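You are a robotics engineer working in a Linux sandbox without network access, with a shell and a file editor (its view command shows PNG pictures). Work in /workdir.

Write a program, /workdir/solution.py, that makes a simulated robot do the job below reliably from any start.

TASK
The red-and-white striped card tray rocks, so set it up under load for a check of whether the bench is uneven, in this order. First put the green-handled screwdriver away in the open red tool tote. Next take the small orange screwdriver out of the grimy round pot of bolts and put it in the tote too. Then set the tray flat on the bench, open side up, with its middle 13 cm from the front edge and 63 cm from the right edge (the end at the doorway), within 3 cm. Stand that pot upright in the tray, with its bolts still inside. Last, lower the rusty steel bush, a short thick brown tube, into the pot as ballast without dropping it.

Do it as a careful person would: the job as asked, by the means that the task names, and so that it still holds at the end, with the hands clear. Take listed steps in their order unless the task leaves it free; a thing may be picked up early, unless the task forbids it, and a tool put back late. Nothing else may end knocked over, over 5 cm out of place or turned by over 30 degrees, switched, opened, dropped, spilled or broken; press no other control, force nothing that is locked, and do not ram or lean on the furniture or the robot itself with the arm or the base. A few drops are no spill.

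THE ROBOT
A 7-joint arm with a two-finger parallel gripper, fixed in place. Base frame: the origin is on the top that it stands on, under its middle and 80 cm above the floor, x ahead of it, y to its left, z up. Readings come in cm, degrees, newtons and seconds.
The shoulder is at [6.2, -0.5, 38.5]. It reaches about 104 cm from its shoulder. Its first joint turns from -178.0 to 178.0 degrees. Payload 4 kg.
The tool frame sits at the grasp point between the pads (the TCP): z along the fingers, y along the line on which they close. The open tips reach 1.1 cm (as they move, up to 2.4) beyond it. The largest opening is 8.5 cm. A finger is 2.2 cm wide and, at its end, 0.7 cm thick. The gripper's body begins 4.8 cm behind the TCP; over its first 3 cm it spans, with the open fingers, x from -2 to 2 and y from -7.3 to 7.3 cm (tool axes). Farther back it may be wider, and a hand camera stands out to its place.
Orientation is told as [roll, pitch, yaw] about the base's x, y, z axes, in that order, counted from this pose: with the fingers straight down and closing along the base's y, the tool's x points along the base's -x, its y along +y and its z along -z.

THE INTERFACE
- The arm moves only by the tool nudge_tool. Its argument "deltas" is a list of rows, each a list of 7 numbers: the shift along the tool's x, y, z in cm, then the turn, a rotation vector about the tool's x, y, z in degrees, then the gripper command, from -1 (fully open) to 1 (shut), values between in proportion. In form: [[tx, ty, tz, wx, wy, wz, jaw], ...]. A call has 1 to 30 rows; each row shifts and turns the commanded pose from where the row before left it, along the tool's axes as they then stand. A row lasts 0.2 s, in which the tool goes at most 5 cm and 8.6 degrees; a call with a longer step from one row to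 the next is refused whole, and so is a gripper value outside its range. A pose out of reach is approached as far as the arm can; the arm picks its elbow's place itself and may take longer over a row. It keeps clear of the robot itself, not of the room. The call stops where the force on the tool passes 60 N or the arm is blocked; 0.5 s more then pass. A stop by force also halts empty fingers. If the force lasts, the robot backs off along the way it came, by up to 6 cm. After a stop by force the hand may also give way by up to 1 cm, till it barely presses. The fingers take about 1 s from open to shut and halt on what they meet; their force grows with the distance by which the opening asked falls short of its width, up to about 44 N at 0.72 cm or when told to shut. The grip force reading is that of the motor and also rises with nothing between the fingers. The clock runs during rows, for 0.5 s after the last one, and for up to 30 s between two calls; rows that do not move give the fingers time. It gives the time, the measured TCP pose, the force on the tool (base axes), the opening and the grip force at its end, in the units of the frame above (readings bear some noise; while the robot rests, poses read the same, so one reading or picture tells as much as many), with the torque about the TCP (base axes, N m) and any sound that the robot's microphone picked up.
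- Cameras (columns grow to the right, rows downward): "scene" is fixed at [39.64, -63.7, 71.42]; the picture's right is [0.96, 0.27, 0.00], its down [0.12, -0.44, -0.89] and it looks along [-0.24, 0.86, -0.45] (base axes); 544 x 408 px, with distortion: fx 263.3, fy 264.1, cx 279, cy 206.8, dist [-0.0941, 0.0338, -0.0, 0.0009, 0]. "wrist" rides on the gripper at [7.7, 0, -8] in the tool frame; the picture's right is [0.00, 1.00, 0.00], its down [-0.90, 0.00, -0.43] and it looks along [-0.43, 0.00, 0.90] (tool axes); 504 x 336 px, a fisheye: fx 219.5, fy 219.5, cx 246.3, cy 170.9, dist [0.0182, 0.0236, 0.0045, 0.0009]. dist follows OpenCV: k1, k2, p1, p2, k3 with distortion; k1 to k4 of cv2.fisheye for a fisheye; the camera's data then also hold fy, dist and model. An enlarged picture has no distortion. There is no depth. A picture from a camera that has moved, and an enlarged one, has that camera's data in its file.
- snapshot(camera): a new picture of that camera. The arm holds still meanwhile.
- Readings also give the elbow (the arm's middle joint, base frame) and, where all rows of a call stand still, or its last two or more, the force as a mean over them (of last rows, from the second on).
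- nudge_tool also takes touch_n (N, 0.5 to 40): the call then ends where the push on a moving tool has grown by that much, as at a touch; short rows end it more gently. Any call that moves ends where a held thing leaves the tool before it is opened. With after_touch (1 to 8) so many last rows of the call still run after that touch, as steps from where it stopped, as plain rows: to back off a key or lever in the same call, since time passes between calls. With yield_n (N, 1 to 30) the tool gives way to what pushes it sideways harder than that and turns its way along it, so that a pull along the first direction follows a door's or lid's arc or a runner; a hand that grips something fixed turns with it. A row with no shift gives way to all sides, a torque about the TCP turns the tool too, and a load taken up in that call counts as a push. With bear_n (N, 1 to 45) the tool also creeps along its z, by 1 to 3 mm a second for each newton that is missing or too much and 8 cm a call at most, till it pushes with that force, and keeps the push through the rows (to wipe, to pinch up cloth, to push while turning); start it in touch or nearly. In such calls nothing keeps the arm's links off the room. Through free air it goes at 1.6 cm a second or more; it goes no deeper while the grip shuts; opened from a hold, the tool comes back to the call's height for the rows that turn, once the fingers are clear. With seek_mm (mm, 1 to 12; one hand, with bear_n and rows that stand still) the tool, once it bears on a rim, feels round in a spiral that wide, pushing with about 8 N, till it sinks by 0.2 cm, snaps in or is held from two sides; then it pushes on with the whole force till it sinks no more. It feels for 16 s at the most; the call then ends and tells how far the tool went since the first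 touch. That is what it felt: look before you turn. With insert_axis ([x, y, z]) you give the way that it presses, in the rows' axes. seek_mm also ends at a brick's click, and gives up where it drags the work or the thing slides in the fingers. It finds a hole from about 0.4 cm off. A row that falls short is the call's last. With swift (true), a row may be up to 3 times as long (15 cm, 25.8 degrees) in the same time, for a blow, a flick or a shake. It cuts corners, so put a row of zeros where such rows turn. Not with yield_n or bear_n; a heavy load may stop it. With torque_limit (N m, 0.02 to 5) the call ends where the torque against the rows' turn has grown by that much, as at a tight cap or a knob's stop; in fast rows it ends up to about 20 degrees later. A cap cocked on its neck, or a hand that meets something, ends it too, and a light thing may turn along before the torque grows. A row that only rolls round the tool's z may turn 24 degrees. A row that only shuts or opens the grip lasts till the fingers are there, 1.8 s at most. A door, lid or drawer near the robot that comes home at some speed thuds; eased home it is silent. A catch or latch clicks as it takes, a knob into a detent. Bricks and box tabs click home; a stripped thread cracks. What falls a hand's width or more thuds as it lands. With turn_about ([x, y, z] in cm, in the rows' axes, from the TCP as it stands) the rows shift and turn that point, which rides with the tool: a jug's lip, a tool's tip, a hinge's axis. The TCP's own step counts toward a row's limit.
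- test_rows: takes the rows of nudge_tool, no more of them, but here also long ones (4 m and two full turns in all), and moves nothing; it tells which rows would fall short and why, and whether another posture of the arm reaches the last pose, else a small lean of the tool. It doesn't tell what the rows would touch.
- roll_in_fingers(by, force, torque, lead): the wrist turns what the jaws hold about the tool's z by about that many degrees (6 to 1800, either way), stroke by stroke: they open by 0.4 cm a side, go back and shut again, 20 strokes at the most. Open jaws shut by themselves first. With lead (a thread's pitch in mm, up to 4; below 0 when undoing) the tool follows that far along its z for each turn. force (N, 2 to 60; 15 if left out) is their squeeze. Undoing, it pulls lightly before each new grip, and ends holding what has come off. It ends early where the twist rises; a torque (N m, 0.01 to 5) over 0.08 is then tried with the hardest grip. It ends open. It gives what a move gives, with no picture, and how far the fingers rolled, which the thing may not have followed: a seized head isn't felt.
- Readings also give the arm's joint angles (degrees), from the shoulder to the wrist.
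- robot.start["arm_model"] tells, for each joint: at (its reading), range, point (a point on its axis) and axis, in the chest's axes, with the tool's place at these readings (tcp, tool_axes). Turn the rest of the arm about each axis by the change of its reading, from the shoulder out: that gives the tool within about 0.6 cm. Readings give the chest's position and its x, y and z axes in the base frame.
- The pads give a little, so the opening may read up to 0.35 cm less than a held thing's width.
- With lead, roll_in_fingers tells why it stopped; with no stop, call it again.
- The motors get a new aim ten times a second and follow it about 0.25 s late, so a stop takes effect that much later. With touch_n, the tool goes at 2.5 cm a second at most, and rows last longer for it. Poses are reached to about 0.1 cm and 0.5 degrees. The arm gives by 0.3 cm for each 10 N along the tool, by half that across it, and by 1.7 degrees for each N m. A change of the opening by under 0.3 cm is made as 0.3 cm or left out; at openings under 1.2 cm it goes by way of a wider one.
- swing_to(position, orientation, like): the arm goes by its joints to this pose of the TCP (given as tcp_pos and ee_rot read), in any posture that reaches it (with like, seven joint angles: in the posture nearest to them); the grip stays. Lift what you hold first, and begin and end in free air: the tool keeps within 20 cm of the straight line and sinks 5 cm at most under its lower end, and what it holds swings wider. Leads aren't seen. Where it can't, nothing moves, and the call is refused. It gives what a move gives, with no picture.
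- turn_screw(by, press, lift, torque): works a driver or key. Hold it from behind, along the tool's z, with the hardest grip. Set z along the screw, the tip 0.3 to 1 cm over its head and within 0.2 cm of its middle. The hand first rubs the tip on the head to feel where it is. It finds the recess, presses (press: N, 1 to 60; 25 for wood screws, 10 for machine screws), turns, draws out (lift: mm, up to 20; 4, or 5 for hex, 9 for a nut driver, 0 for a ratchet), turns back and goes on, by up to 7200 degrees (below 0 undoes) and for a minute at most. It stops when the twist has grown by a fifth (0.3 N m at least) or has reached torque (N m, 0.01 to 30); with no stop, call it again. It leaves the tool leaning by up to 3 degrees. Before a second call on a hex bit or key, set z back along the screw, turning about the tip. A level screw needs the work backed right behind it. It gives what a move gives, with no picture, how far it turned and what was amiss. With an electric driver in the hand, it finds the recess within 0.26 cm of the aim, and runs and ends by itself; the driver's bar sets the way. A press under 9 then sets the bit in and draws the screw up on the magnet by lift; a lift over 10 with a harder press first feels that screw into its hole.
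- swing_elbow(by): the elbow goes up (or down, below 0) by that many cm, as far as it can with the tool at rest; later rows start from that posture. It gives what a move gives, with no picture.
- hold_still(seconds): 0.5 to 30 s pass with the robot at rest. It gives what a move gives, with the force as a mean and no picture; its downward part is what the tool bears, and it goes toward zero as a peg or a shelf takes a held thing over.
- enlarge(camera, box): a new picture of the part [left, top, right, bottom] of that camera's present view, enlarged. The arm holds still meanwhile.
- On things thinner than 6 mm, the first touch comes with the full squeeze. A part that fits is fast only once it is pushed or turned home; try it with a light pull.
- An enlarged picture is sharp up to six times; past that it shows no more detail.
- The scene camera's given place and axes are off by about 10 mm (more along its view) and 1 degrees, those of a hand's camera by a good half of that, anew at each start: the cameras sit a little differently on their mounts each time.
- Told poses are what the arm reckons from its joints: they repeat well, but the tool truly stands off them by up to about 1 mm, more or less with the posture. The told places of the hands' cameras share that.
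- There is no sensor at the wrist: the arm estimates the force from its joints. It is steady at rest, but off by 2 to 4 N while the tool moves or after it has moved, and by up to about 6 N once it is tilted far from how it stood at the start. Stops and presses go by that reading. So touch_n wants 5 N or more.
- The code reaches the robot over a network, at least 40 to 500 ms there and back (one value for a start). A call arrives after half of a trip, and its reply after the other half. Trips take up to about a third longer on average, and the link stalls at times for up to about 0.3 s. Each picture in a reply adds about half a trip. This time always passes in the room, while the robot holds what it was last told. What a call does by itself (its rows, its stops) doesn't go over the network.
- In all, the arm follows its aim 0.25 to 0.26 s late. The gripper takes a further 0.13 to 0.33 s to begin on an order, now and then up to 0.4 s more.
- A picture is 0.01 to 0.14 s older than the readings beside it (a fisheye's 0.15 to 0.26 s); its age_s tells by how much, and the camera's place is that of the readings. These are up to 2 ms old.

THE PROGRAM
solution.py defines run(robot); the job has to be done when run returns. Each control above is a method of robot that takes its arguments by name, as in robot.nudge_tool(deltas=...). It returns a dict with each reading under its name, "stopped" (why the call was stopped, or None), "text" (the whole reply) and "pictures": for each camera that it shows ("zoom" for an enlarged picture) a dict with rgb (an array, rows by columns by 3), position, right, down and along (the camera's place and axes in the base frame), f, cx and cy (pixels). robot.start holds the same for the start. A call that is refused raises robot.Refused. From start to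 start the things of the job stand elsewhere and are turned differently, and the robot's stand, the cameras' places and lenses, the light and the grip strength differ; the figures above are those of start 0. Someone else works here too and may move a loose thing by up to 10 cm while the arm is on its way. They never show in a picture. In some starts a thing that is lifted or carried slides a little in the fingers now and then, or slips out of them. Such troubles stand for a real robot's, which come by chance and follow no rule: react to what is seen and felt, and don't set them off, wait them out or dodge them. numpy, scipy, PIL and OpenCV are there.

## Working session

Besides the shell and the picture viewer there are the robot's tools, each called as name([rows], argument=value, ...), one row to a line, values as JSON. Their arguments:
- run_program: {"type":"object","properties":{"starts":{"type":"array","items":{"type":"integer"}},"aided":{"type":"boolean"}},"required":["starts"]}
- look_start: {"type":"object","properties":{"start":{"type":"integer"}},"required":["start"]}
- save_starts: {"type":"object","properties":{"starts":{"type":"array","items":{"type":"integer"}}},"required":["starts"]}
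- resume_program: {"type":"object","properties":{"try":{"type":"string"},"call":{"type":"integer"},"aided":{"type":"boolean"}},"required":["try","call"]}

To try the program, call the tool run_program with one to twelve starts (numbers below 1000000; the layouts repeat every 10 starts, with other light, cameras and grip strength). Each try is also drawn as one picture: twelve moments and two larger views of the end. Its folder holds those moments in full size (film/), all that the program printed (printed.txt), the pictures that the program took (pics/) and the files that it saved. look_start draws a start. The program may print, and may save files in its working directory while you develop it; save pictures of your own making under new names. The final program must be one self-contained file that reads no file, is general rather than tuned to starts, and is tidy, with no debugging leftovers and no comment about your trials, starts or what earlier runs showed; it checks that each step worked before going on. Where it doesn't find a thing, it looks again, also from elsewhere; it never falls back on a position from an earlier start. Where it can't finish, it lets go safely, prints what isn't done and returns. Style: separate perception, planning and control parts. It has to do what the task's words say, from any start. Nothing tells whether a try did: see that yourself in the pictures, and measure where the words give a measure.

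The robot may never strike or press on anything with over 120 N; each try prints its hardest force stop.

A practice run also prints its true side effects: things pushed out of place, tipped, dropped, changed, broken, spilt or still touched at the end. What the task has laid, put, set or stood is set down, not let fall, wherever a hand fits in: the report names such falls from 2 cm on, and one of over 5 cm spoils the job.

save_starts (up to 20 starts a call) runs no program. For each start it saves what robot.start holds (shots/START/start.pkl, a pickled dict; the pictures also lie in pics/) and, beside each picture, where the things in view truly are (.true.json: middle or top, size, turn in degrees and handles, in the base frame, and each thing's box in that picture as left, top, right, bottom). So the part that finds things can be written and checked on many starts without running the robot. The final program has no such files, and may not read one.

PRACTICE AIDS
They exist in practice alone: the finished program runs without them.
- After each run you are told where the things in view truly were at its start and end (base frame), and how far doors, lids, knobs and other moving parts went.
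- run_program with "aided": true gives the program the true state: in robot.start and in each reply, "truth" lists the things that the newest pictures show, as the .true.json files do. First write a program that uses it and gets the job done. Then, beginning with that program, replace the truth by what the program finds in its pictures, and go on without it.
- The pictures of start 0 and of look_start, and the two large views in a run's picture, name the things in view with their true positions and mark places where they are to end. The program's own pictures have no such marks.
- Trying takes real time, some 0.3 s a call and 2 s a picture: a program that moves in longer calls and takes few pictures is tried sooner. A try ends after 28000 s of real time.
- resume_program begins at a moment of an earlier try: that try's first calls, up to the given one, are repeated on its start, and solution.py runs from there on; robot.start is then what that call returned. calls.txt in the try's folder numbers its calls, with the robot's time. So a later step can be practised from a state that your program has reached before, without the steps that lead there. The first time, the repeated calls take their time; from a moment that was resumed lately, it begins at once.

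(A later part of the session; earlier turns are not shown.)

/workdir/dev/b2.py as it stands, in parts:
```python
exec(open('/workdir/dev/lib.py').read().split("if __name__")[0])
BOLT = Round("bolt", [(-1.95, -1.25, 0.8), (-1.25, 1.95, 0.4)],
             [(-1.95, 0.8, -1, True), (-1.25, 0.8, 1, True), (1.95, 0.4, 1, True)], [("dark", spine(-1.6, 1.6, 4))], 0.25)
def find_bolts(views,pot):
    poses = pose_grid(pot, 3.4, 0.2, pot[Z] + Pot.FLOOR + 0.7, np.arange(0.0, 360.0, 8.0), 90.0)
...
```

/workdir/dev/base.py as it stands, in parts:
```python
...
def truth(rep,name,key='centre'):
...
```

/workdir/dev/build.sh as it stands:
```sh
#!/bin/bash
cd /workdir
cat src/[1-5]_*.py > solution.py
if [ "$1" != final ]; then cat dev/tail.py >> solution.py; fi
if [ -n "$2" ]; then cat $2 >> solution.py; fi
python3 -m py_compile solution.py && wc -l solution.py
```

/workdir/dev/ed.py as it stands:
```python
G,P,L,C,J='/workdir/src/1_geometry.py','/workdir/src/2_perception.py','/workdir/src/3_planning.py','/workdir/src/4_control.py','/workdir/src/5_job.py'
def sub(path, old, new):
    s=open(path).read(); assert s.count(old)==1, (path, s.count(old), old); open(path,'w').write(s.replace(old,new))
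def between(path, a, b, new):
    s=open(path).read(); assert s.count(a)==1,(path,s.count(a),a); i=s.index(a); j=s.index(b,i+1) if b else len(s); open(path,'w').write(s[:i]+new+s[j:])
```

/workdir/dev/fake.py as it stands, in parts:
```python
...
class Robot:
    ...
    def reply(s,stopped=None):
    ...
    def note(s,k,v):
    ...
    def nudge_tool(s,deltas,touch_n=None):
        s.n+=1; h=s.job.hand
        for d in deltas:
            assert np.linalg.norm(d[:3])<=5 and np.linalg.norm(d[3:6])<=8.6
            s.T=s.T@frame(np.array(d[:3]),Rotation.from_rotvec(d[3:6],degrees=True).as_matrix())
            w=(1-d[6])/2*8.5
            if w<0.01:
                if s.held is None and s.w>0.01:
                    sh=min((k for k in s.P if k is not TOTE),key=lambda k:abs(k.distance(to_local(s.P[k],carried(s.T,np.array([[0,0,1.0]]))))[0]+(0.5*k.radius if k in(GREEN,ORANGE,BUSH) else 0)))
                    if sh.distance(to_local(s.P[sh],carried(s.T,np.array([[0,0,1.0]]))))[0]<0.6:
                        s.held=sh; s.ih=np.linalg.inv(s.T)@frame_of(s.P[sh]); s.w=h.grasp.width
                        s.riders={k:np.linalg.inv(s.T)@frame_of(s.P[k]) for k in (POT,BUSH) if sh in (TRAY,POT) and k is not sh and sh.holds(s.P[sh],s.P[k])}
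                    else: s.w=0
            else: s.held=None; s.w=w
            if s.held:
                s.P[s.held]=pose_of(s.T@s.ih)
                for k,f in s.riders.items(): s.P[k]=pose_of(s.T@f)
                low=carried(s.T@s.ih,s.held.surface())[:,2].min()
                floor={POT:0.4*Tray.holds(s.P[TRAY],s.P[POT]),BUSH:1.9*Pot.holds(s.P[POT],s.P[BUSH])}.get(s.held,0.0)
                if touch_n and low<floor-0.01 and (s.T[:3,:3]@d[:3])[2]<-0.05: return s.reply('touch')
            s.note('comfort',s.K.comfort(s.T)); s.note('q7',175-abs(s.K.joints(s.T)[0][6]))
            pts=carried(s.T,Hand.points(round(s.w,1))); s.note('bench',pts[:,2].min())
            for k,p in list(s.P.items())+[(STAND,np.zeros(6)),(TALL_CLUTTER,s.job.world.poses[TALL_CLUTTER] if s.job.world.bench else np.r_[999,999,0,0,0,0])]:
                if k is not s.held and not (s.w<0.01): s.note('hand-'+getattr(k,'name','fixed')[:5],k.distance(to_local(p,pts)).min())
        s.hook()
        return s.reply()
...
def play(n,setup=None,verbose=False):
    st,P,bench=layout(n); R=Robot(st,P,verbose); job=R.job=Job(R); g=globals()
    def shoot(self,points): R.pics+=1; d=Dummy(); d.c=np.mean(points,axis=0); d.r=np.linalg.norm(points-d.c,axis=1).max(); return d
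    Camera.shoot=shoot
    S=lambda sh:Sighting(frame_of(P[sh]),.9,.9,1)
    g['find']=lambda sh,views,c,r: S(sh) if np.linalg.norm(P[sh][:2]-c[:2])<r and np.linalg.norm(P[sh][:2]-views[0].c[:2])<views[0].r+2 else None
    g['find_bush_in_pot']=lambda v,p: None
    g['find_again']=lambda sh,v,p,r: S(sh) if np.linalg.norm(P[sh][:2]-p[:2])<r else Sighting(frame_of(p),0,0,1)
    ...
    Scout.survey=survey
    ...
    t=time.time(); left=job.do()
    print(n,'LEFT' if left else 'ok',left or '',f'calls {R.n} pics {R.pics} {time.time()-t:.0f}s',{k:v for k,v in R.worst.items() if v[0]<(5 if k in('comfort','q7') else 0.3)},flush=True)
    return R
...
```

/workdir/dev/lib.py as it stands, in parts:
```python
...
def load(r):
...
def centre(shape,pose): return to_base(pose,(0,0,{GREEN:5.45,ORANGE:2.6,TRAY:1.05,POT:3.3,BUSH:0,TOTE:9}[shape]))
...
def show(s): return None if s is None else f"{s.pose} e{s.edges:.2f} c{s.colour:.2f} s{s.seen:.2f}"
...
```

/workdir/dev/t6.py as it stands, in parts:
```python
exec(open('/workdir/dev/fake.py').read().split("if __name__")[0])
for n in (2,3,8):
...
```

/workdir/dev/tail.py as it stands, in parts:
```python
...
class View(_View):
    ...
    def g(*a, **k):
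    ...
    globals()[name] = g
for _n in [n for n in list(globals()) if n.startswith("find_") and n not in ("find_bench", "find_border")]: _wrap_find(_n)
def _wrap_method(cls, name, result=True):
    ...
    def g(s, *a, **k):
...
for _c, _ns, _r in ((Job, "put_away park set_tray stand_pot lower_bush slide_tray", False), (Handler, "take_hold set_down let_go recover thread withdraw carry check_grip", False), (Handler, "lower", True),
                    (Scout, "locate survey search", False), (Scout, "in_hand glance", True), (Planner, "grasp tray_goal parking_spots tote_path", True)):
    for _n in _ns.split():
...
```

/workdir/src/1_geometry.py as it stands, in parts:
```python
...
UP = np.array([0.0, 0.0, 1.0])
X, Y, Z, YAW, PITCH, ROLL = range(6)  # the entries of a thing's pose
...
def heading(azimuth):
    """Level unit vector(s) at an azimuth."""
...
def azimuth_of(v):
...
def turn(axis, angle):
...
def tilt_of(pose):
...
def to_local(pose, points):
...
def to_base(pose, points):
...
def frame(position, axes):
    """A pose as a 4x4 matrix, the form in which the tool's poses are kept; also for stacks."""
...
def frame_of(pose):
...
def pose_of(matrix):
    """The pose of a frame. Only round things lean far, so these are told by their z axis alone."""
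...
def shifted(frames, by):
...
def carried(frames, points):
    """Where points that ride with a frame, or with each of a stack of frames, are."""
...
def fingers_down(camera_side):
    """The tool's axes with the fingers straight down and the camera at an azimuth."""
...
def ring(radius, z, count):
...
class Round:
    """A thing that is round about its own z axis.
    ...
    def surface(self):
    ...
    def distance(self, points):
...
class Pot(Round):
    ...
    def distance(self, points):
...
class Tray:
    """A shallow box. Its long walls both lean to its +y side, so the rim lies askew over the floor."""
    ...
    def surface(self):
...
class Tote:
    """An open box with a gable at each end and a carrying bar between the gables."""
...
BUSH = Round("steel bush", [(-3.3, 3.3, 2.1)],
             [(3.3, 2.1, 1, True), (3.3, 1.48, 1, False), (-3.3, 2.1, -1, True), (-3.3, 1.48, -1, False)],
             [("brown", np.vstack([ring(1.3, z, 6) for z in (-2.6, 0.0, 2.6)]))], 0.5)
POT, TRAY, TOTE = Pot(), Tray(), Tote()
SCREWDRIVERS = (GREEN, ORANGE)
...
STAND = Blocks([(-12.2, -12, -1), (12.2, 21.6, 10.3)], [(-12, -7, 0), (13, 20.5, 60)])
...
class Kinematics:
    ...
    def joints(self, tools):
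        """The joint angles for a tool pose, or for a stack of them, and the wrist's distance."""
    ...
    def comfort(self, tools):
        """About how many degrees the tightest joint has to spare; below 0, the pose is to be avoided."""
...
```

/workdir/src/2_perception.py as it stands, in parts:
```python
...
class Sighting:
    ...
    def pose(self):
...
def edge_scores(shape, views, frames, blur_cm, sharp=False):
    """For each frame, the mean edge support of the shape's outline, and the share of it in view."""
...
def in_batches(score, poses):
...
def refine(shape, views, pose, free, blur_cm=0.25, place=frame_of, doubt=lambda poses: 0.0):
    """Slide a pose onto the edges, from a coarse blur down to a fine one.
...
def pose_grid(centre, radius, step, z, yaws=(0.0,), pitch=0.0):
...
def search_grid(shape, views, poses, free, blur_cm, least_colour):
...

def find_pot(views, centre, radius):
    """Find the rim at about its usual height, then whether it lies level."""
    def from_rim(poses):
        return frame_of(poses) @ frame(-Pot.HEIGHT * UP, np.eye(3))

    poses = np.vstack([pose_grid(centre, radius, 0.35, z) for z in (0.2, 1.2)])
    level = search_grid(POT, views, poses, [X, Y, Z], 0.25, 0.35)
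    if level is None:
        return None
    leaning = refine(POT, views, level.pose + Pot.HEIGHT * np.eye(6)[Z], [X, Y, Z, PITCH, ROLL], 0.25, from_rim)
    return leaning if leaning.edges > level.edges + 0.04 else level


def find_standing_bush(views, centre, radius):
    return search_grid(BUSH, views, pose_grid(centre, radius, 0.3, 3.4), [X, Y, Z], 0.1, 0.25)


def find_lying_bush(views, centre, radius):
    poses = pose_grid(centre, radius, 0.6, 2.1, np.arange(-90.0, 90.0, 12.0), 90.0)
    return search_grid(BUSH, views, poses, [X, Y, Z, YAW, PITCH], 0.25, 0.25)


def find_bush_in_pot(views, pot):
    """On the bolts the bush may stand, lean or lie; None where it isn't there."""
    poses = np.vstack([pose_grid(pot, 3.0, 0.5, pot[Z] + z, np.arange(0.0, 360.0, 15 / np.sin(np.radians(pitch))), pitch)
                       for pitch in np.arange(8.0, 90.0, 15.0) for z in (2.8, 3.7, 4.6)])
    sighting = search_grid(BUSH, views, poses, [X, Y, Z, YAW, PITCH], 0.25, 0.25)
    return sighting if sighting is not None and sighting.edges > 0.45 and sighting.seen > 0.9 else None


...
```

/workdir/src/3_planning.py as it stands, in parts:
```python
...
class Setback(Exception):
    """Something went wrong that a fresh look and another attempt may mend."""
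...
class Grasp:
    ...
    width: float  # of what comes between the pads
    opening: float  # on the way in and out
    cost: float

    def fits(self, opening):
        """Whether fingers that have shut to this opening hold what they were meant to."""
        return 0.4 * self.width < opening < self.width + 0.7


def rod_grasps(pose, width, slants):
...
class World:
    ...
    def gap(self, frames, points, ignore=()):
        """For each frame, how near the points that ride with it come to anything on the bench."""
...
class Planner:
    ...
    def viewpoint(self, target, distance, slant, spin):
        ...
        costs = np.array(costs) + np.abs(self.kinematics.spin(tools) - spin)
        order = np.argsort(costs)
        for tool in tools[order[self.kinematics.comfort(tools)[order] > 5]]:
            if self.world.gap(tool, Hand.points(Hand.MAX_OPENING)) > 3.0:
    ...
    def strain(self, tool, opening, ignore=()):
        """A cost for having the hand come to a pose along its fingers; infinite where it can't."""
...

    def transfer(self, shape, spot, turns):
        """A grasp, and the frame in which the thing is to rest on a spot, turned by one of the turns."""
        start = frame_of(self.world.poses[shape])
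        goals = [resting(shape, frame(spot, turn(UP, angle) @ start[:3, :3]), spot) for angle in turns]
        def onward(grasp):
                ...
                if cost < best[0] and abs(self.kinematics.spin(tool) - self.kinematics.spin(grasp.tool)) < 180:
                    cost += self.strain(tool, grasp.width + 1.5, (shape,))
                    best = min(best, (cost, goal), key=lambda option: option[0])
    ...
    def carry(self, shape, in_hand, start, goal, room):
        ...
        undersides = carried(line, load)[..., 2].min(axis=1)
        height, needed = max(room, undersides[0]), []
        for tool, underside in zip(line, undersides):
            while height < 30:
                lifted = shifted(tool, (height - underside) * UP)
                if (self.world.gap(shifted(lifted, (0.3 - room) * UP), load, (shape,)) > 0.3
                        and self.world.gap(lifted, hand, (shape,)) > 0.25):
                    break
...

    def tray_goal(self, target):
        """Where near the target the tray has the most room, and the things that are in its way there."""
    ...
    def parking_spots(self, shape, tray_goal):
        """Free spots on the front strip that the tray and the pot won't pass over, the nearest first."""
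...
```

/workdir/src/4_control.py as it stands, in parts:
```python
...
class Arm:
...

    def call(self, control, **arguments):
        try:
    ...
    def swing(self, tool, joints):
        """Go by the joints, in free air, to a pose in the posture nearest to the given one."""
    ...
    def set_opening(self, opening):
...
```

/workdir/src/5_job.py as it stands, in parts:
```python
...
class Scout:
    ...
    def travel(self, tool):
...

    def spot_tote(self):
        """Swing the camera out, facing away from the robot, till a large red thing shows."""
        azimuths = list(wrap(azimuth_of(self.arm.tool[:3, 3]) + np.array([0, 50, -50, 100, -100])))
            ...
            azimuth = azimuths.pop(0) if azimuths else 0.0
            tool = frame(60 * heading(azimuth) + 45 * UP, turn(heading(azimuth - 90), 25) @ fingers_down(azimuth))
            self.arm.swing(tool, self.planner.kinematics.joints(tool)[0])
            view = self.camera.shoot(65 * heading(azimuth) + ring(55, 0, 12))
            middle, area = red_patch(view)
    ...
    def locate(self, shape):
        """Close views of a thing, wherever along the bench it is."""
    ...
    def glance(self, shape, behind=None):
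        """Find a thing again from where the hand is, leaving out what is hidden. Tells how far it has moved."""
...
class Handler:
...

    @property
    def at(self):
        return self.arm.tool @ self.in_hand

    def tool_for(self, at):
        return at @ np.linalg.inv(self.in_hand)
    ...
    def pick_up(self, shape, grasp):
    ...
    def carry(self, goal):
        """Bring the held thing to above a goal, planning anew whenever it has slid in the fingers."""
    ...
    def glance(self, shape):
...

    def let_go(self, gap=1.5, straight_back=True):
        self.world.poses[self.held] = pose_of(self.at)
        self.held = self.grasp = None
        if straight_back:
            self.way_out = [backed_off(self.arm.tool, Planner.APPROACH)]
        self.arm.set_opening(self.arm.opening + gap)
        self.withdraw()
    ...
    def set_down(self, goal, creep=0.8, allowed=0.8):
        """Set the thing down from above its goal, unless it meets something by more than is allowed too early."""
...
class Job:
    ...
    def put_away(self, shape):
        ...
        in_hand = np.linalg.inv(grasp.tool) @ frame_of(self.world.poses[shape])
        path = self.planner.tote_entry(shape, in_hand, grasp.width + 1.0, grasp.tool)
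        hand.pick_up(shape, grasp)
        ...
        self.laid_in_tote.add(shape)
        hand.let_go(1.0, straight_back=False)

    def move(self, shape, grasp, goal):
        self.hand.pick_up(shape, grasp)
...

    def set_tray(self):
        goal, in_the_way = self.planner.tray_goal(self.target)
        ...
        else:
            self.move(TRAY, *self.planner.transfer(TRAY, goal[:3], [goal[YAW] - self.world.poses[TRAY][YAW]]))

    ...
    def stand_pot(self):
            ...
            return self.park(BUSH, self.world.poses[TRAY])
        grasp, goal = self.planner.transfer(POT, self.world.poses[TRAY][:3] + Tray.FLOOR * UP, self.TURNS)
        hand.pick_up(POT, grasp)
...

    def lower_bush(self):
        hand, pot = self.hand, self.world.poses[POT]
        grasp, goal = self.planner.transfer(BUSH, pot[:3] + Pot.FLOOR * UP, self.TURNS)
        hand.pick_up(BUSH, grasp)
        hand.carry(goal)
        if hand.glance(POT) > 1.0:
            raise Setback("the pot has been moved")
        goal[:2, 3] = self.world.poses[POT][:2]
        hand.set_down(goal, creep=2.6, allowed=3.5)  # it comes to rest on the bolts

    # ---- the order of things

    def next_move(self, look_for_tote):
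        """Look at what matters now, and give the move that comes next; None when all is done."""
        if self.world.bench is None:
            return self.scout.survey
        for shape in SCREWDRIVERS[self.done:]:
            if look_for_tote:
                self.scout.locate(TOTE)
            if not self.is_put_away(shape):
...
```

```bash
cd /workdir; cat > dev/b3.py <<'E'
exec(open('/workdir/dev/lib.py').read().split("if __name__")[0])
def both(views, centre, radius):
    def from_rim(poses): return frame_of(poses) @ frame(-Pot.HEIGHT * UP, np.eye(3))
    poses = np.vstack([pose_grid(centre, radius, 0.35, z) for z in (0.2, 1.2)])
    level = search_grid(POT, views, poses, [X, Y, Z], 0.25, 0.35)
    if level is None: return
    leaning = refine(POT, views, level.pose + Pot.HEIGHT * np.eye(6)[Z], [X, Y, Z, PITCH, ROLL], 0.25, from_rim)
    return level,leaning
for r in ['008','009_start0','009_start2','009_start3','009_start4','010_start10','010_start17','010_start18','010_start22']:
    V=load(r)
    for a,b in zip(V[7:],V[8:]):
        if POT in a.truth and POT in b.truth and a.opening>8 and b.opening>8 and 0<b.call-a.call<5 and a.truth[POT]['centre']==b.truth[POT]['centre']:
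            t=b.truth[POT]; o=both([a,b],np.array(t['centre']),2)
            if o and o[0].seen>0.9 and np.linalg.norm(a.eye-b.eye)>8: print(r,a.id,'true tilt',t['tilt'],'z',t['centre'][2],f"| level e{o[0].edges:.2f} rimz {o[0].pose[2]+6.6:.2f} | lean e{o[1].edges:.2f} tilt {tilt_of(o[1].pose):.1f} rimz {to_base(o[1].pose,6.6*UP)[2]:.2f}  d{o[1].edges-o[0].edges:+.2f}")
E
python3 dev/b3.py
```

```text
008 14 true tilt 0 z 3.3 | level e0.83 rimz 6.64 | lean e0.74 tilt 6.5 rimz 6.85  d-0.09
008 15 true tilt 0 z 3.3 | level e0.87 rimz 6.68 | lean e0.87 tilt 0.8 rimz 6.71  d+0.00
008 29 true tilt 0 z 3.3 | level e0.85 rimz 6.77 | lean e0.90 tilt 1.1 rimz 6.81  d+0.05
008 30 true tilt 0 z 3.3 | level e0.88 rimz 6.71 | lean e0.87 tilt 0.8 rimz 6.71  d-0.00
008 36 true tilt 8 z 4.3 | level e0.68 rimz 7.69 | lean e0.79 tilt 5.8 rimz 7.58  d+0.11
008 37 true tilt 8 z 4.3 | level e0.79 rimz 7.80 | lean e0.77 tilt 12.9 rimz 7.89  d-0.02
008 44 true tilt 0 z 3.7 | level e0.80 rimz 7.19 | lean e0.80 tilt 0.3 rimz 7.20  d+0.00
008 45 true tilt 0 z 3.7 | level e0.76 rimz 7.11 | lean e0.76 tilt 0.5 rimz 7.12  d+0.01
008 46 true tilt 0 z 3.7 | level e0.73 rimz 7.19 | lean e0.75 tilt 2.2 rimz 7.17  d+0.02
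008 47 true tilt 0 z 3.7 | level e0.76 rimz 7.20 | lean e0.76 tilt 1.2 rimz 7.18  d+0.00
008 48 true tilt 0 z 3.7 | level e0.73 rimz 7.17 | lean e0.74 tilt 1.2 rimz 7.20  d+0.01
008 49 true tilt 0 z 3.7 | level e0.73 rimz 6.97 | lean e0.72 tilt 1.7 rimz 7.01  d-0.01
008 50 true tilt 0 z 3.7 | level e0.70 rimz 6.93 | lean e0.70 tilt 8.1 rimz 7.05  d+0.00
008 51 true tilt 0 z 3.7 | level e0.73 rimz 7.04 | lean e0.74 tilt 2.9 rimz 7.21  d+0.02
008 52 true tilt 0 z 3.7 | level e0.75 rimz 7.14 | lean e0.75 tilt 0.6 rimz 7.11  d+0.01
008 55 true tilt 0 z 3.7 | level e0.75 rimz 6.54 | lean e0.75 tilt 0.1 rimz 6.65  d-0.00
008 56 true tilt 0 z 3.7 | level e0.73 rimz 6.93 | lean e0.74 tilt 0.7 rimz 6.97  d+0.01
008 57 true tilt 0 z 3.7 | level e0.72 rimz 7.18 | lean e0.78 tilt 2.6 rimz 6.66  d+0.06
009_start0 10 true tilt 0 z 3.3 | level e0.83 rimz 6.69 | lean e0.81 tilt 4.0 rimz 6.67  d-0.02
009_start0 13 true tilt 0 z 3.3 | level e0.83 rimz 6.76 | lean e0.81 tilt 2.8 rimz 6.59  d-0.02
009_start0 16 true tilt 0 z 3.3 | level e0.82 rimz 6.45 | lean e0.83 tilt 2.1 rimz 6.58  d+0.01
009_start0 19 true tilt 0 z 3.3 | level e0.83 rimz 6.69 | lean e0.79 tilt 4.4 rimz 6.40  d-0.04
009_start2 12 true tilt 0 z 3.3 | level e0.83 rimz 6.59 | lean e0.82 tilt 6.1 rimz 6.48  d-0.01
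009_start2 13 true tilt 0 z 3.3 | level e0.86 rimz 6.76 | lean e0.87 tilt 0.9 rimz 6.70  d+0.01
009_start2 20 true tilt 0 z 3.3 | level e0.87 rimz 6.76 | lean e0.87 tilt 1.4 rimz 6.71  d-0.00
009_start2 21 true tilt 0 z 3.3 | level e0.85 rimz 6.74 | lean e0.85 tilt 0.3 rimz 6.73  d-0.00
009_start2 22 true tilt 0 z 3.3 | level e0.87 rimz 6.76 | lean e0.87 tilt 0.6 rimz 6.73  d+0.00
009_start2 26 true tilt 0 z 3.3 | level e0.89 rimz 6.72 | lean e0.89 tilt 0.7 rimz 6.71  d-0.00
009_start2 27 true tilt 0 z 3.3 | level e0.87 rimz 6.71 | lean e0.87 tilt 0.1 rimz 6.71  d-0.00
009_start2 28 true tilt 0 z 3.3 | level e0.86 rimz 6.70 | lean e0.86 tilt 0.5 rimz 6.69  d+0.00
009_start2 32 true tilt 0 z 3.3 | level e0.89 rimz 6.74 | lean e0.88 tilt 1.3 rimz 6.69  d-0.00
009_start2 33 true tilt 0 z 3.3 | level e0.86 rimz 6.71 | lean e0.86 tilt 0.2 rimz 6.71  d+0.00
009_start2 34 true tilt 0 z 3.3 | level e0.86 rimz 6.73 | lean e0.85 tilt 1.1 rimz 6.67  d-0.00
009_start2 38 true tilt 0 z 3.3 | level e0.87 rimz 6.73 | lean e0.88 tilt 0.6 rimz 6.71  d+0.01
009_start2 39 true tilt 0 z 3.3 | level e0.85 rimz 6.71 | lean e0.85 tilt 0.6 rimz 6.72  d-0.00
009_start2 40 true tilt 0 z 3.3 | level e0.85 rimz 6.71 | lean e0.69 tilt 6.2 rimz 6.66  d-0.16
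009_start2 44 true tilt 0 z 3.3 | level e0.89 rimz 6.71 | lean e0.89 tilt 0.8 rimz 6.69  d-0.00
009_start2 45 true tilt 0 z 3.3 | level e0.87 rimz 6.72 | lean e0.87 tilt 0.3 rimz 6.72  d-0.00
009_start2 46 true tilt 0 z 3.3 | level e0.86 rimz 6.73 | lean e0.86 tilt 0.2 rimz 6.73  d-0.00
009_start2 50 true tilt 0 z 3.3 | level e0.89 rimz 6.76 | lean e0.88 tilt 0.5 rimz 6.74  d-0.01
009_start2 51 true tilt 0 z 3.3 | level e0.85 rimz 6.74 | lean e0.85 tilt 0.8 rimz 6.75  d-0.00
009_start2 52 true tilt 0 z 3.3 | level e0.86 rimz 6.75 | lean e0.85 tilt 0.6 rimz 6.70  d-0.00
009_start3 12 true tilt 0 z 3.3 | level e0.83 rimz 6.59 | lean e0.74 tilt 9.2 rimz 6.35  d-0.10
009_start3 13 true tilt 0 z 3.3 | level e0.87 rimz 6.67 | lean e0.88 tilt 0.7 rimz 6.66  d+0.00
009_start3 20 true tilt 0 z 3.3 | level e0.91 rimz 6.75 | lean e0.91 tilt 0.5 rimz 6.77  d+0.00
009_start3 21 true tilt 0 z 3.3 | level e0.87 rimz 6.73 | lean e0.87 tilt 0.1 rimz 6.74  d-0.00
009_start3 22 true tilt 0 z 3.3 | level e0.87 rimz 6.72 | lean e0.87 tilt 0.9 rimz 6.67  d+0.00
009_start3 27 true tilt 0 z 3.3 | level e0.90 rimz 6.75 | lean e0.90 tilt 0.5 rimz 6.79  d+0.01
009_start3 28 true tilt 0 z 3.3 | level e0.86 rimz 6.71 | lean e0.87 tilt 0.5 rimz 6.71  d+0.01
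009_start3 29 true tilt 0 z 3.3 | level e0.83 rimz 6.64 | lean e0.83 tilt 1.0 rimz 6.59  d+0.00
009_start3 32 true tilt 0 z 3.3 | level e0.82 rimz 6.76 | lean e0.82 tilt 8.3 rimz 7.32  d+0.01
009_start3 38 true tilt 0 z 3.3 | level e0.92 rimz 6.79 | lean e0.92 tilt 1.3 rimz 6.73  d+0.00
009_start3 39 true tilt 0 z 3.3 | level e0.88 rimz 6.72 | lean e0.89 tilt 0.6 rimz 6.74  d+0.00
009_start3 40 true tilt 0 z 3.3 | level e0.84 rimz 6.69 | lean e0.85 tilt 0.5 rimz 6.67  d+0.01
009_start3 44 true tilt 0 z 3.3 | level e0.91 rimz 6.75 | lean e0.92 tilt 1.4 rimz 6.67  d+0.00
009_start3 45 true tilt 0 z 3.3 | level e0.89 rimz 6.69 | lean e0.89 tilt 0.3 rimz 6.68  d-0.00
009_start3 46 true tilt 0 z 3.3 | level e0.86 rimz 6.72 | lean e0.86 tilt 0.8 rimz 6.69  d+0.01
009_start3 50 true tilt 0 z 3.3 | level e0.91 rimz 6.75 | lean e0.92 tilt 1.1 rimz 6.70  d+0.01
009_start3 51 true tilt 0 z 3.3 | level e0.89 rimz 6.71 | lean e0.89 tilt 0.6 rimz 6.72  d-0.00
009_start3 52 true tilt 0 z 3.3 | level e0.84 rimz 6.72 | lean e0.85 tilt 0.6 rimz 6.72  d+0.02
009_start3 56 true tilt 0 z 3.3 | level e0.91 rimz 6.79 | lean e0.92 tilt 0.4 rimz 6.83  d+0.01
009_start3 57 true tilt 0 z 3.3 | level e0.88 rimz 6.74 | lean e0.88 tilt 0.3 rimz 6.74  d+0.00
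009_start3 58 true tilt 0 z 3.3 | level e0.83 rimz 6.71 | lean e0.84 tilt 0.6 rimz 6.68  d+0.01
009_start3 62 true tilt 0 z 3.3 | level e0.92 rimz 6.78 | lean e0.93 tilt 0.7 rimz 6.74  d+0.01
009_start3 63 true tilt 0 z 3.3 | level e0.90 rimz 6.72 | lean e0.90 tilt 0.3 rimz 6.73  d-0.00
009_start3 64 true tilt 0 z 3.3 | level e0.86 rimz 6.74 | lean e0.86 tilt 0.8 rimz 6.70  d+0.01
009_start3 68 true tilt 0 z 3.3 | level e0.93 rimz 6.76 | lean e0.93 tilt 0.5 rimz 6.74  d-0.00
009_start3 69 true tilt 0 z 3.3 | level e0.89 rimz 6.70 | lean e0.89 tilt 0.4 rimz 6.70  d+0.00
009_start3 70 true tilt 0 z 3.3 | level e0.84 rimz 6.69 | lean e0.85 tilt 0.6 rimz 6.69  d+0.01
009_start4 12 true tilt 0 z 3.3 | level e0.79 rimz 6.68 | lean e0.78 tilt 6.4 rimz 6.65  d-0.01
009_start4 13 true tilt 0 z 3.3 | level e0.82 rimz 6.57 | lean e0.81 tilt 0.4 rimz 6.69  d-0.01
009_start4 20 true tilt 0 z 3.3 | level e0.89 rimz 6.80 | lean e0.89 tilt 0.5 rimz 6.83  d+0.00
009_start4 21 true tilt 0 z 3.3 | level e0.79 rimz 6.69 | lean e0.77 tilt 1.1 rimz 6.70  d-0.02
009_start4 22 true tilt 0 z 3.3 | level e0.83 rimz 6.75 | lean e0.83 tilt 0.1 rimz 6.75  d-0.00
009_start4 29 true tilt 0 z 3.3 | level e0.90 rimz 6.78 | lean e0.91 tilt 1.0 rimz 6.78  d+0.00
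009_start4 30 true tilt 0 z 3.3 | level e0.79 rimz 6.72 | lean e0.83 tilt 0.9 rimz 6.68  d+0.05
009_start4 31 true tilt 0 z 3.3 | level e0.82 rimz 6.83 | lean e0.83 tilt 0.7 rimz 6.80  d+0.01
009_start4 35 true tilt 0 z 3.3 | level e0.91 rimz 6.79 | lean e0.91 tilt 1.0 rimz 6.73  d+0.01
009_start4 36 true tilt 0 z 3.3 | level e0.81 rimz 6.71 | lean e0.84 tilt 0.6 rimz 6.68  d+0.03
009_start4 37 true tilt 0 z 3.3 | level e0.62 rimz 7.11 | lean e0.84 tilt 0.7 rimz 6.74  d+0.22
009_start4 41 true tilt 0 z 3.3 | level e0.90 rimz 6.80 | lean e0.90 tilt 0.1 rimz 6.81  d+0.00
009_start4 42 true tilt 0 z 3.3 | level e0.83 rimz 6.67 | lean e0.83 tilt 1.2 rimz 6.69  d-0.00
009_start4 43 true tilt 0 z 3.3 | level e0.80 rimz 6.81 | lean e0.82 tilt 0.9 rimz 6.77  d+0.01
009_start4 47 true tilt 0 z 3.3 | level e0.90 rimz 6.77 | lean e0.90 tilt 0.4 rimz 6.77  d-0.00
009_start4 48 true tilt 0 z 3.3 | level e0.79 rimz 6.71 | lean e0.82 tilt 1.0 rimz 6.69  d+0.03
009_start4 49 true tilt 0 z 3.3 | level e0.82 rimz 6.81 | lean e0.82 tilt 0.7 rimz 6.79  d-0.00
009_start4 53 true tilt 0 z 3.3 | level e0.90 rimz 6.79 | lean e0.90 tilt 0.7 rimz 6.78  d-0.00
009_start4 54 true tilt 0 z 3.3 | level e0.82 rimz 6.65 | lean e0.82 tilt 0.8 rimz 6.67  d+0.00
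009_start4 55 true tilt 0 z 3.3 | level e0.82 rimz 6.79 | lean e0.82 tilt 0.8 rimz 6.76  d+0.01
009_start4 59 true tilt 0 z 3.3 | level e0.90 rimz 6.77 | lean e0.90 tilt 0.3 rimz 6.77  d-0.00
009_start4 60 true tilt 0 z 3.3 | level e0.80 rimz 6.71 | lean e0.82 tilt 0.9 rimz 6.67  d+0.02
009_start4 61 true tilt 0 z 3.3 | level e0.82 rimz 6.75 | lean e0.65 tilt 3.9 rimz 7.16  d-0.17
010_start10 12 true tilt 0 z 3.3 | level e0.79 rimz 6.44 | lean e0.78 tilt 1.1 rimz 6.79  d-0.02
010_start10 13 true tilt 0 z 3.3 | level e0.83 rimz 6.72 | lean e0.83 tilt 1.5 rimz 6.73  d+0.01
010_start10 20 true tilt 0 z 3.3 | level e0.90 rimz 6.89 | lean e0.90 tilt 0.6 rimz 6.86  d-0.00
010_start10 21 true tilt 0 z 3.3 | level e0.81 rimz 6.78 | lean e0.82 tilt 1.1 rimz 6.80  d+0.01
010_start10 22 true tilt 0 z 3.3 | level e0.80 rimz 6.74 | lean e0.79 tilt 1.3 rimz 6.73  d-0.01
010_start10 29 true tilt 0 z 3.3 | level e0.91 rimz 6.89 | lean e0.91 tilt 0.7 rimz 6.84  d-0.00
010_start10 30 true tilt 0 z 3.3 | level e0.80 rimz 6.75 | lean e0.69 tilt 5.7 rimz 6.73  d-0.11
010_start10 31 true tilt 0 z 3.3 | level e0.61 rimz 7.29 | lean e0.79 tilt 1.1 rimz 6.72  d+0.17
010_start10 37 true tilt 0 z 3.3 | level e0.80 rimz 6.88 | lean e0.79 tilt 3.3 rimz 6.62  d-0.02
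010_start10 44 true tilt 0 z 3.7 | level e0.79 rimz 7.18 | lean e0.68 tilt 0.9 rimz 6.75  d-0.11
010_start10 51 true tilt 0 z 3.7 | level e0.82 rimz 7.16 | lean e0.76 tilt 5.4 rimz 7.10  d-0.06
010_start10 53 true tilt 0 z 3.7 | level e0.82 rimz 7.16 | lean e0.81 tilt 0.7 rimz 7.17  d-0.01
010_start17 12 true tilt 0 z 3.3 | level e0.80 rimz 6.62 | lean e0.82 tilt 1.7 rimz 6.69  d+0.01
010_start17 13 true tilt 0 z 3.3 | level e0.84 rimz 6.79 | lean e0.86 tilt 1.4 rimz 6.67  d+0.02
010_start17 20 true tilt 0 z 3.3 | level e0.91 rimz 6.80 | lean e0.84 tilt 8.8 rimz 6.28  d-0.06
010_start17 21 true tilt 0 z 3.3 | level e0.83 rimz 6.74 | lean e0.83 tilt 0.5 rimz 6.73  d-0.00
010_start17 22 true tilt 0 z 3.3 | level e0.79 rimz 6.70 | lean e0.78 tilt 0.6 rimz 6.70  d-0.01
010_start17 29 true tilt 0 z 3.3 | level e0.90 rimz 6.79 | lean e0.94 tilt 2.9 rimz 6.58  d+0.04
010_start17 30 true tilt 0 z 3.3 | level e0.85 rimz 6.73 | lean e0.75 tilt 5.2 rimz 6.69  d-0.10
010_start17 31 true tilt 0 z 3.3 | level e0.84 rimz 6.78 | lean e0.84 tilt 0.4 rimz 6.78  d+0.00
010_start17 37 true tilt 0 z 3.3 | level e0.82 rimz 6.83 | lean e0.56 tilt 4.3 rimz 6.61  d-0.26
010_start17 44 true tilt 0 z 3.7 | level e0.78 rimz 7.17 | lean e0.74 tilt 1.4 rimz 6.98  d-0.04
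010_start17 51 true tilt 0 z 3.7 | level e0.78 rimz 6.92 | lean e0.80 tilt 0.3 rimz 7.11  d+0.02
010_start18 12 true tilt 0 z 3.3 | level e0.83 rimz 6.72 | lean e0.74 tilt 14.5 rimz 6.49  d-0.09
010_start18 13 true tilt 0 z 3.3 | level e0.82 rimz 6.84 | lean e0.84 tilt 2.2 rimz 6.75  d+0.02
010_start18 20 true tilt 0 z 3.3 | level e0.88 rimz 6.90 | lean e0.88 tilt 0.6 rimz 6.88  d-0.00
010_start18 21 true tilt 0 z 3.3 | level e0.85 rimz 6.81 | lean e0.86 tilt 0.4 rimz 6.82  d+0.01
010_start18 27 true tilt 0 z 3.3 | level e0.88 rimz 6.92 | lean e0.91 tilt 3.2 rimz 6.69  d+0.03
010_start18 28 true tilt 0 z 3.3 | level e0.86 rimz 6.81 | lean e0.82 tilt 1.1 rimz 6.82  d-0.03
010_start18 29 true tilt 0 z 3.3 | level e0.87 rimz 6.83 | lean e0.74 tilt 2.2 rimz 6.70  d-0.12
010_start18 35 true tilt 0 z 3.3 | level e0.81 rimz 6.85 | lean e0.81 tilt 0.1 rimz 6.84  d+0.00
010_start18 41 true tilt 0 z 3.7 | level e0.86 rimz 7.15 | lean e0.87 tilt 1.5 rimz 7.14  d+0.01
010_start18 48 true tilt 0 z 3.7 | level e0.86 rimz 7.19 | lean e0.86 tilt 0.2 rimz 7.19  d+0.00
010_start22 11 true tilt 0 z 3.3 | level e0.81 rimz 6.63 | lean e0.79 tilt 5.5 rimz 6.72  d-0.03
010_start22 12 true tilt 0 z 3.3 | level e0.85 rimz 6.69 | lean e0.85 tilt 0.2 rimz 6.70  d-0.00
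010_start22 19 true tilt 0 z 3.3 | level e0.91 rimz 6.71 | lean e0.90 tilt 0.7 rimz 6.72  d-0.00
010_start22 20 true tilt 0 z 3.3 | level e0.88 rimz 6.71 | lean e0.88 tilt 0.6 rimz 6.71  d-0.00
010_start22 21 true tilt 0 z 3.3 | level e0.58 rimz 7.19 | lean e0.87 tilt 0.4 rimz 6.66  d+0.29
010_start22 27 true tilt 0 z 3.3 | level e0.84 rimz 6.81 | lean e0.84 tilt 1.8 rimz 6.69  d+0.01
010_start22 34 true tilt 0 z 3.7 | level e0.83 rimz 7.18 | lean e0.82 tilt 0.9 rimz 7.17  d-0.01
010_start22 41 true tilt 0 z 3.7 | level e0.83 rimz 7.08 | lean e0.83 tilt 0.1 rimz 7.07  d+0.00
```

```bash
cd /workdir; cp -r src dev/old/src_b; cat > /tmp/e.py <<'E'
exec(open('/workdir/dev/ed.py').read())
between(P,'def find_pot(','def find_standing_bush','''def find_pot(views, centre, radius):
    """Find the rim, then how high it is and, where that is too high for a pot that stands, how it leans."""
    def from_rim(poses):
        return frame_of(poses) @ frame(-Pot.HEIGHT * UP, np.eye(3))

    poses = np.vstack([pose_grid(centre, radius, 0.35, z) for z in (0.2, 1.2)])
    rough = search_grid(POT, views, poses, [X, Y, Z], 0.25, 0.35)
    if rough is None:
        return None
    poses = np.vstack([pose_grid(rough.pose, 0.8, 0.08, z) for z in np.arange(0.0, 2.5, 0.15)])
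    scores = in_batches(lambda f: edge_scores(POT, views, f, 0.06)[0], frame_of(poses))
    level = refine(POT, views, poses[np.argmax(scores)], [X, Y, Z], 0.0)
    if level.pose[Z] < Tray.FLOOR + 0.45:
        return level
    leaning = refine(POT, views, level.pose + Pot.HEIGHT * np.eye(6)[Z], [X, Y, Z, PITCH, ROLL], 0.25, from_rim)
    return leaning if leaning.edges > level.edges + 0.04 else level


def find_bolts(views, pot):
    """The poses of the bolts that lie on the pot's floor."""
    poses = pose_grid(pot, 3.4, 0.2, pot[Z] + Pot.FLOOR + 0.7, np.arange(0.0, 360.0, 8.0), 90.0)
    scores, bolts = in_batches(lambda f: edge_scores(BOLT, views, f, 0.1)[0], frame_of(poses)), []
    while scores.max() > 0.28:
        bolts.append(poses[np.argmax(scores)])
        scores[BOLT.distance(to_local(bolts[-1], poses[:, :3])) < 0.8] = 0.0
    return bolts


''')
sub(G,'''POT, TRAY, TOTE = Pot(), Tray(), Tote()''','''BOLT = Round("bolt", [(-1.95, -1.25, 0.8), (-1.25, 1.95, 0.4)],
             [(-1.95, 0.8, -1, True), (-1.25, 0.8, 1, True), (1.95, 0.4, 1, True)], [], 0.25)
POT, TRAY, TOTE = Pot(), Tray(), Tote()''')
E
python3 /tmp/e.py
cat > dev/b3.py <<'E'
exec(open('/workdir/dev/lib.py').read().split("if __name__")[0])
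E=[]
for r in ['008','009_start0','009_start2','009_start4','010_start10','010_start17','010_start18','010_start22']:
    V=load(r)
    for a,b in zip(V[7:],V[8:]):
        if POT in a.truth and POT in b.truth and a.opening>8 and b.opening>8 and 0<b.call-a.call<5 and a.truth[POT]['centre']==b.truth[POT]['centre']:
            t=b.truth[POT]; o=find_pot([a,b],np.array(t['centre']),2)
            if o and o.seen>0.9 and np.linalg.norm(a.eye-b.eye)>8:
                e=centre(POT,o.pose)-t['centre']; E.append(e)
                if t['tilt'] or np.abs(e-(0,0,.13)).max()>0.2 or tilt_of(o.pose): print(r,a.id,'true tilt',t['tilt'],'z',t['centre'][2],show(o),e)
print(len(E),np.mean(E,0),np.std(E,0))
E
python3 dev/b3.py
```

```text
008 36 true tilt 8 z 4.3 [47.41  1.09  1.02 -0.   -5.69 -0.74] e0.79 c0.95 s1.00 [-0.11  0.03  0.01]
008 37 true tilt 8 z 4.3 [46.84  1.18  1.2   0.    0.    0.  ] e0.79 c0.92 s1.00 [-0.36  0.07  0.2 ]
008 55 true tilt 0 z 3.7 [46.9   0.78  0.06  0.    0.    0.  ] e0.75 c0.79 s1.00 [ 0.   -0.32 -0.34]
008 57 true tilt 0 z 3.7 [46.9   1.05  0.02  0.    0.    0.  ] e0.75 c0.76 s1.00 [ 0.   -0.05 -0.38]
010_start17 51 true tilt 0 z 3.7 [32.55 33.48  0.32  0.    0.    0.  ] e0.78 c0.88 s1.00 [ 0.16  0.09 -0.08]
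106 [-0.04 -0.01  0.13] [0.08 0.08 0.1 ]
```

```bash
cd /workdir; cat > /tmp/e.py <<'E'
exec(open('/workdir/dev/ed.py').read())
sub(L,'''    opening: float  # on the way in and out
    cost: float
''','''    opening: float  # on the way in
    cost: float

    @property
    def play(self):
        """By how much the fingers open to let go."""
        return 1.5 if self.width < 1.0 else 1.0
''')
sub(L,'''cost += self.strain(tool, grasp.width + 1.5, (shape,))''','''cost += self.strain(tool, grasp.width + grasp.play, (shape,))''')
sub(L,'''        height, needed = max(room, undersides[0]), []
''','''        height, needed, ignore = max(room, undersides[0]), [], (shape, STAND)
''')
sub(L,'''                if (self.world.gap(shifted(lifted, (0.3 - room) * UP), load, (shape,)) > 0.3
                        and self.world.gap(lifted, hand, (shape,)) > 0.25):''','''                if (self.world.gap(shifted(lifted, (0.3 - room) * UP), load, ignore) > 0.3
                        and self.world.gap(lifted, hand, ignore) > 0.25):''')
sub(L,'''        order = np.argsort(costs)
        for tool in tools[order[self.kinematics.comfort(tools)[order] > 5]]:''','''        costs += 25 * np.maximum(20 - self.kinematics.joints(tools)[0][:, 5], 0)  # a straight wrist tends to flip
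        order = np.argsort(costs)
        for tool in tools[order[self.kinematics.comfort(tools)[order] > 5]]:''')
sub(L,'''    def tray_goal(self, target):''','''    def bush_spots(self, bolts):
        """Spots on the pot's floor, those with the least of the bolts on them first.

        Near the wall, a bush that rests unevenly on a bolt can only lean a little.
        """
        spots = to_base(self.world.poses[POT], np.vstack([ring(r, Pot.FLOOR, 24) for r in (1.4, 1.0)] + [Pot.FLOOR * UP]))
        points = np.reshape([to_base(bolt, BOLT.surface()) for bolt in bolts], (-1, 3))
        overlaps = BUSH.radius + 0.5 - np.linalg.norm(spots[:, None, :2] - points[:, :2], axis=2)
        return spots[np.argsort(np.maximum(overlaps, 0).sum(axis=1), kind="stable")]

    def tray_goal(self, target):''')
between(L,'    def transfer(self, shape, spot, turns):','        start = frame_of','''    def transfer(self, shape, spots, turns):
        """A grasp, and the frame in which the thing is to rest: on the first spot that will do, turned by one of the turns."""
        for spot in spots:
            with contextlib.suppress(Setback):
                return self.transfer_to(shape, spot, turns)
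        raise Setback(f"there is no room to move the {shape.name}")

    def transfer_to(self, shape, spot, turns):
''')
sub(J,'''    def let_go(self, gap=1.5, straight_back=True):
        self.world.poses[self.held] = pose_of(self.at)
        self.held = self.grasp = None
''','''    def let_go(self, straight_back=True):
        self.world.poses[self.held], opening = pose_of(self.at), self.arm.opening + self.grasp.play
        self.held = self.grasp = None
''')
sub(J,'self.arm.set_opening(self.arm.opening + gap)','self.arm.set_opening(opening)')
sub(J,'hand.let_go(1.0, straight_back=False)','hand.let_go(straight_back=False)')
s=open(J).read().replace('grasp.width + 1.0','grasp.width + grasp.play'); open(J,'w').write(s)
between(J,'    def move(self, shape, grasp, goal):','    def set_tray','''    def move(self, shape, spots, turns):
        grasp, goal = self.planner.transfer(shape, spots, turns)
        self.hand.pick_up(shape, grasp)
        self.hand.carry(goal)
        self.hand.set_down(goal)

    def park(self, shape, tray_goal):
        """Set a thing aside that is in the tray's way."""
        self.move(shape, self.planner.parking_spots(shape, tray_goal), self.TURNS)

''')
sub(J,'''self.move(TRAY, *self.planner.transfer(TRAY, goal[:3], [goal[YAW] - self.world.poses[TRAY][YAW]]))''','''self.move(TRAY, [goal[:3]], [goal[YAW] - self.world.poses[TRAY][YAW]])''')
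sub(J,'''self.planner.transfer(POT, self.world.poses[TRAY][:3] + Tray.FLOOR * UP, self.TURNS)''','''self.planner.transfer(POT, [self.world.poses[TRAY][:3] + Tray.FLOOR * UP], self.TURNS)''')
between(J,'    def lower_bush(self):','    # ---- the order','''    def lower_bush(self):
        hand = self.hand
        views = self.scout.locate(POT)
        pot = self.world.poses[POT]
        grasp, goal = self.planner.transfer(BUSH, self.planner.bush_spots(find_bolts(views, pot))[::2], self.TURNS)
        hand.pick_up(BUSH, grasp)
        hand.carry(goal)
        if hand.glance(POT) > 1.0:
            raise Setback("the pot has been moved")
        goal[:2, 3] += (self.world.poses[POT] - pot)[:2]
        hand.set_down(goal, creep=2.6, allowed=3.5)  # it comes to rest on the bolts

''')
sub(J,'''    def spot_tote(self):
        """Swing the camera out, facing away from the robot, till a large red thing shows."""''','''    def swing_out(self, azimuth):
        """Bring the arm, in its usual posture, high over the bench with the camera facing away from the robot."""
        tool = frame(60 * heading(azimuth) + 45 * UP, turn(heading(azimuth - 90), 25) @ fingers_down(azimuth))
        self.arm.swing(tool, self.planner.kinematics.joints(tool)[0])

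    def unflip_wrist(self):
        if self.arm.wrist_is_flipped:
            azimuth = azimuth_of(self.arm.tool[:3, 3])
            self.travel(frame(55 * heading(azimuth) + 42 * UP, self.arm.tool[:3, :3]))
            self.swing_out(azimuth)

    def spot_tote(self):
        """Swing the camera about till a large red thing shows."""''')
sub(J,'''            tool = frame(60 * heading(azimuth) + 45 * UP, turn(heading(azimuth - 90), 25) @ fingers_down(azimuth))
            self.arm.swing(tool, self.planner.kinematics.joints(tool)[0])
            view =''','''            self.swing_out(azimuth)
            view =''')
sub(J,'''            return self.scout.survey
''','''            return self.scout.survey
        with contextlib.suppress(Setback):
            self.scout.unflip_wrist()
''')
sub(C,'''    def call(self, control''','''    @property
    def wrist_is_flipped(self):
        return abs(self.reply["joint angles"][4]) > 110

    def call(self, control''')
sub('/workdir/dev/tail.py','"find_bench", "find_border"','"find_bench", "find_border", "find_bolts"')
sub('/workdir/dev/tail.py','"grasp tray_goal parking_spots tote_path"','"transfer tray_goal parking_spots tote_path"')
sub('/workdir/dev/tail.py','"locate survey search"','"locate survey search swing_out"')
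sub('/workdir/dev/fake.py',"    g['find_bush_in_pot']=","    g['find_bolts']=lambda v,p: [np.r_[p[:3]+turn(UP,bench.azimuth)@(x,y,1.1),bench.azimuth,90,0] for x,y in ((.1,1.7),(-1.5,0),(-1,-1.8))]\n    g['find_bush_in_pot']=")
sub('/workdir/dev/fake.py',"print(n,'LEFT'","print(n,'bush',(P[BUSH]-P[POT])[:3]@turn(UP,bench.azimuth),'LEFT'")
sub('/workdir/dev/fake.py',"s.note('comfort',","s.note('bend',s.K.joints(s.T)[0][5]-10); s.note('comfort',")
sub('/workdir/dev/fake.py',"                low=carried(s.T@s.ih,s.held.surface())[:,2].min()","                low=carried(s.T@s.ih,s.held.surface())[:,2].min(); s.note('high-'+s.held.name[:5],(3 if s.held in (TRAY,POT) else 9 if s.held is BUSH else 16)-low)")
E
python3 /tmp/e.py; (python3 dev/fake.py 0 1 2 3 4 & python3 dev/fake.py 5 6 7 8 9; wait)
```

```text
5 bush [ 1.4 -0.4  4.7] ok  calls 175 pics 47 11s {'bend': (-9.35, 113), 'comfort': (-1.58, 3), 'bench': (0.08, 33), 'hand-orang': (0.05, 72), 'hand-card ': (0.26, 8), 'high-green': (-5.7, 25), 'high-orang': (-5.4, 63), 'high-pot o': (-0.3, 137)}
0 bush [ 1.4 -0.4  4.7] ok  calls 175 pics 47 12s {'bend': (-16.83, 114), 'comfort': (-5.48, 3), 'bench': (0.09, 37), 'high-green': (-5.4, 29), 'high-orang': (-6.0, 63), 'high-pot o': (-0.3, 134)}
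6 bush [ 1.4 -0.4  4.7] ok  calls 155 pics 42 9s {'bend': (-12.08, 91), 'comfort': (-0.17, 71), 'bench': (0.07, 33), 'hand-card ': (0.1, 8), 'high-green': (-5.4, 25), 'high-orang': (-5.4, 63), 'high-pot o': (-0.3, 113)}
1 bush [ 1.4 -0.4  4.7] ok  calls 149 pics 36 9s {'bend': (-12.1, 89), 'comfort': (-0.16, 71), 'bench': (0.07, 33), 'hand-card ': (0.1, 8), 'high-green': (-5.4, 22), 'high-orang': (-5.4, 63), 'high-pot o': (-0.3, 112)}
2 bush [ 1.4 -0.4  4.7] ok  calls 160 pics 38 12s {'bend': (-14.62, 98), 'comfort': (-0.3, 78), 'bench': (0.22, 78), 'high-green': (-5.4, 32), 'high-orang': (-5.4, 70), 'high-pot o': (-0.3, 122)}
7 bush [ 1.4 -0.4  4.7] ok  calls 175 pics 47 14s {'bend': (-15.11, 113), 'comfort': (-4.71, 3), 'bench': (0.22, 71), 'high-green': (-5.4, 25), 'high-orang': (-5.4, 63), 'high-pot o': (-0.3, 137)}
3 bush [ 1.4 -0.4  4.7] ok  calls 179 pics 47 12s {'bend': (-15.51, 118), 'comfort': (-3.21, 3), 'bench': (0.07, 37), 'hand-card ': (0.1, 8), 'high-green': (-5.4, 29), 'high-orang': (-5.4, 67), 'high-pot o': (-0.3, 140)}
8 bush [ 1.4 -0.4  4.7] ok  calls 176 pics 45 13s {'bend': (-14.47, 114), 'comfort': (-4.38, 3), 'bench': (0.21, 74), 'hand-orang': (-0.15, 75), 'hand-fixed': (0.23, 70), 'high-green': (-5.4, 28), 'high-orang': (-5.4, 65), 'high-pot o': (-0.3, 138)}
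9 bush [ 1.4 -0.4  4.7] ok  calls 149 pics 38 11s {'bend': (-15.1, 87), 'comfort': (-0.46, 67), 'bench': (0.07, 33), 'hand-orang': (-0.09, 68), 'hand-card ': (0.1, 8), 'high-green': (-5.7, 25), 'high-orang': (-5.4, 59), 'high-pot o': (-0.3, 108)}
4 bush [ 1.4 -0.4  4.7] ok  calls 173 pics 47 14s {'bend': (-4.69, 112), 'comfort': (-1.42, 3), 'bench': (0.22, 70), 'high-green': (-5.4, 24), 'high-orang': (-5.4, 62), 'high-pot o': (-0.3, 135)}
```

```bash
cd /workdir; dev/build.sh
```

```text
1902 solution.py
```

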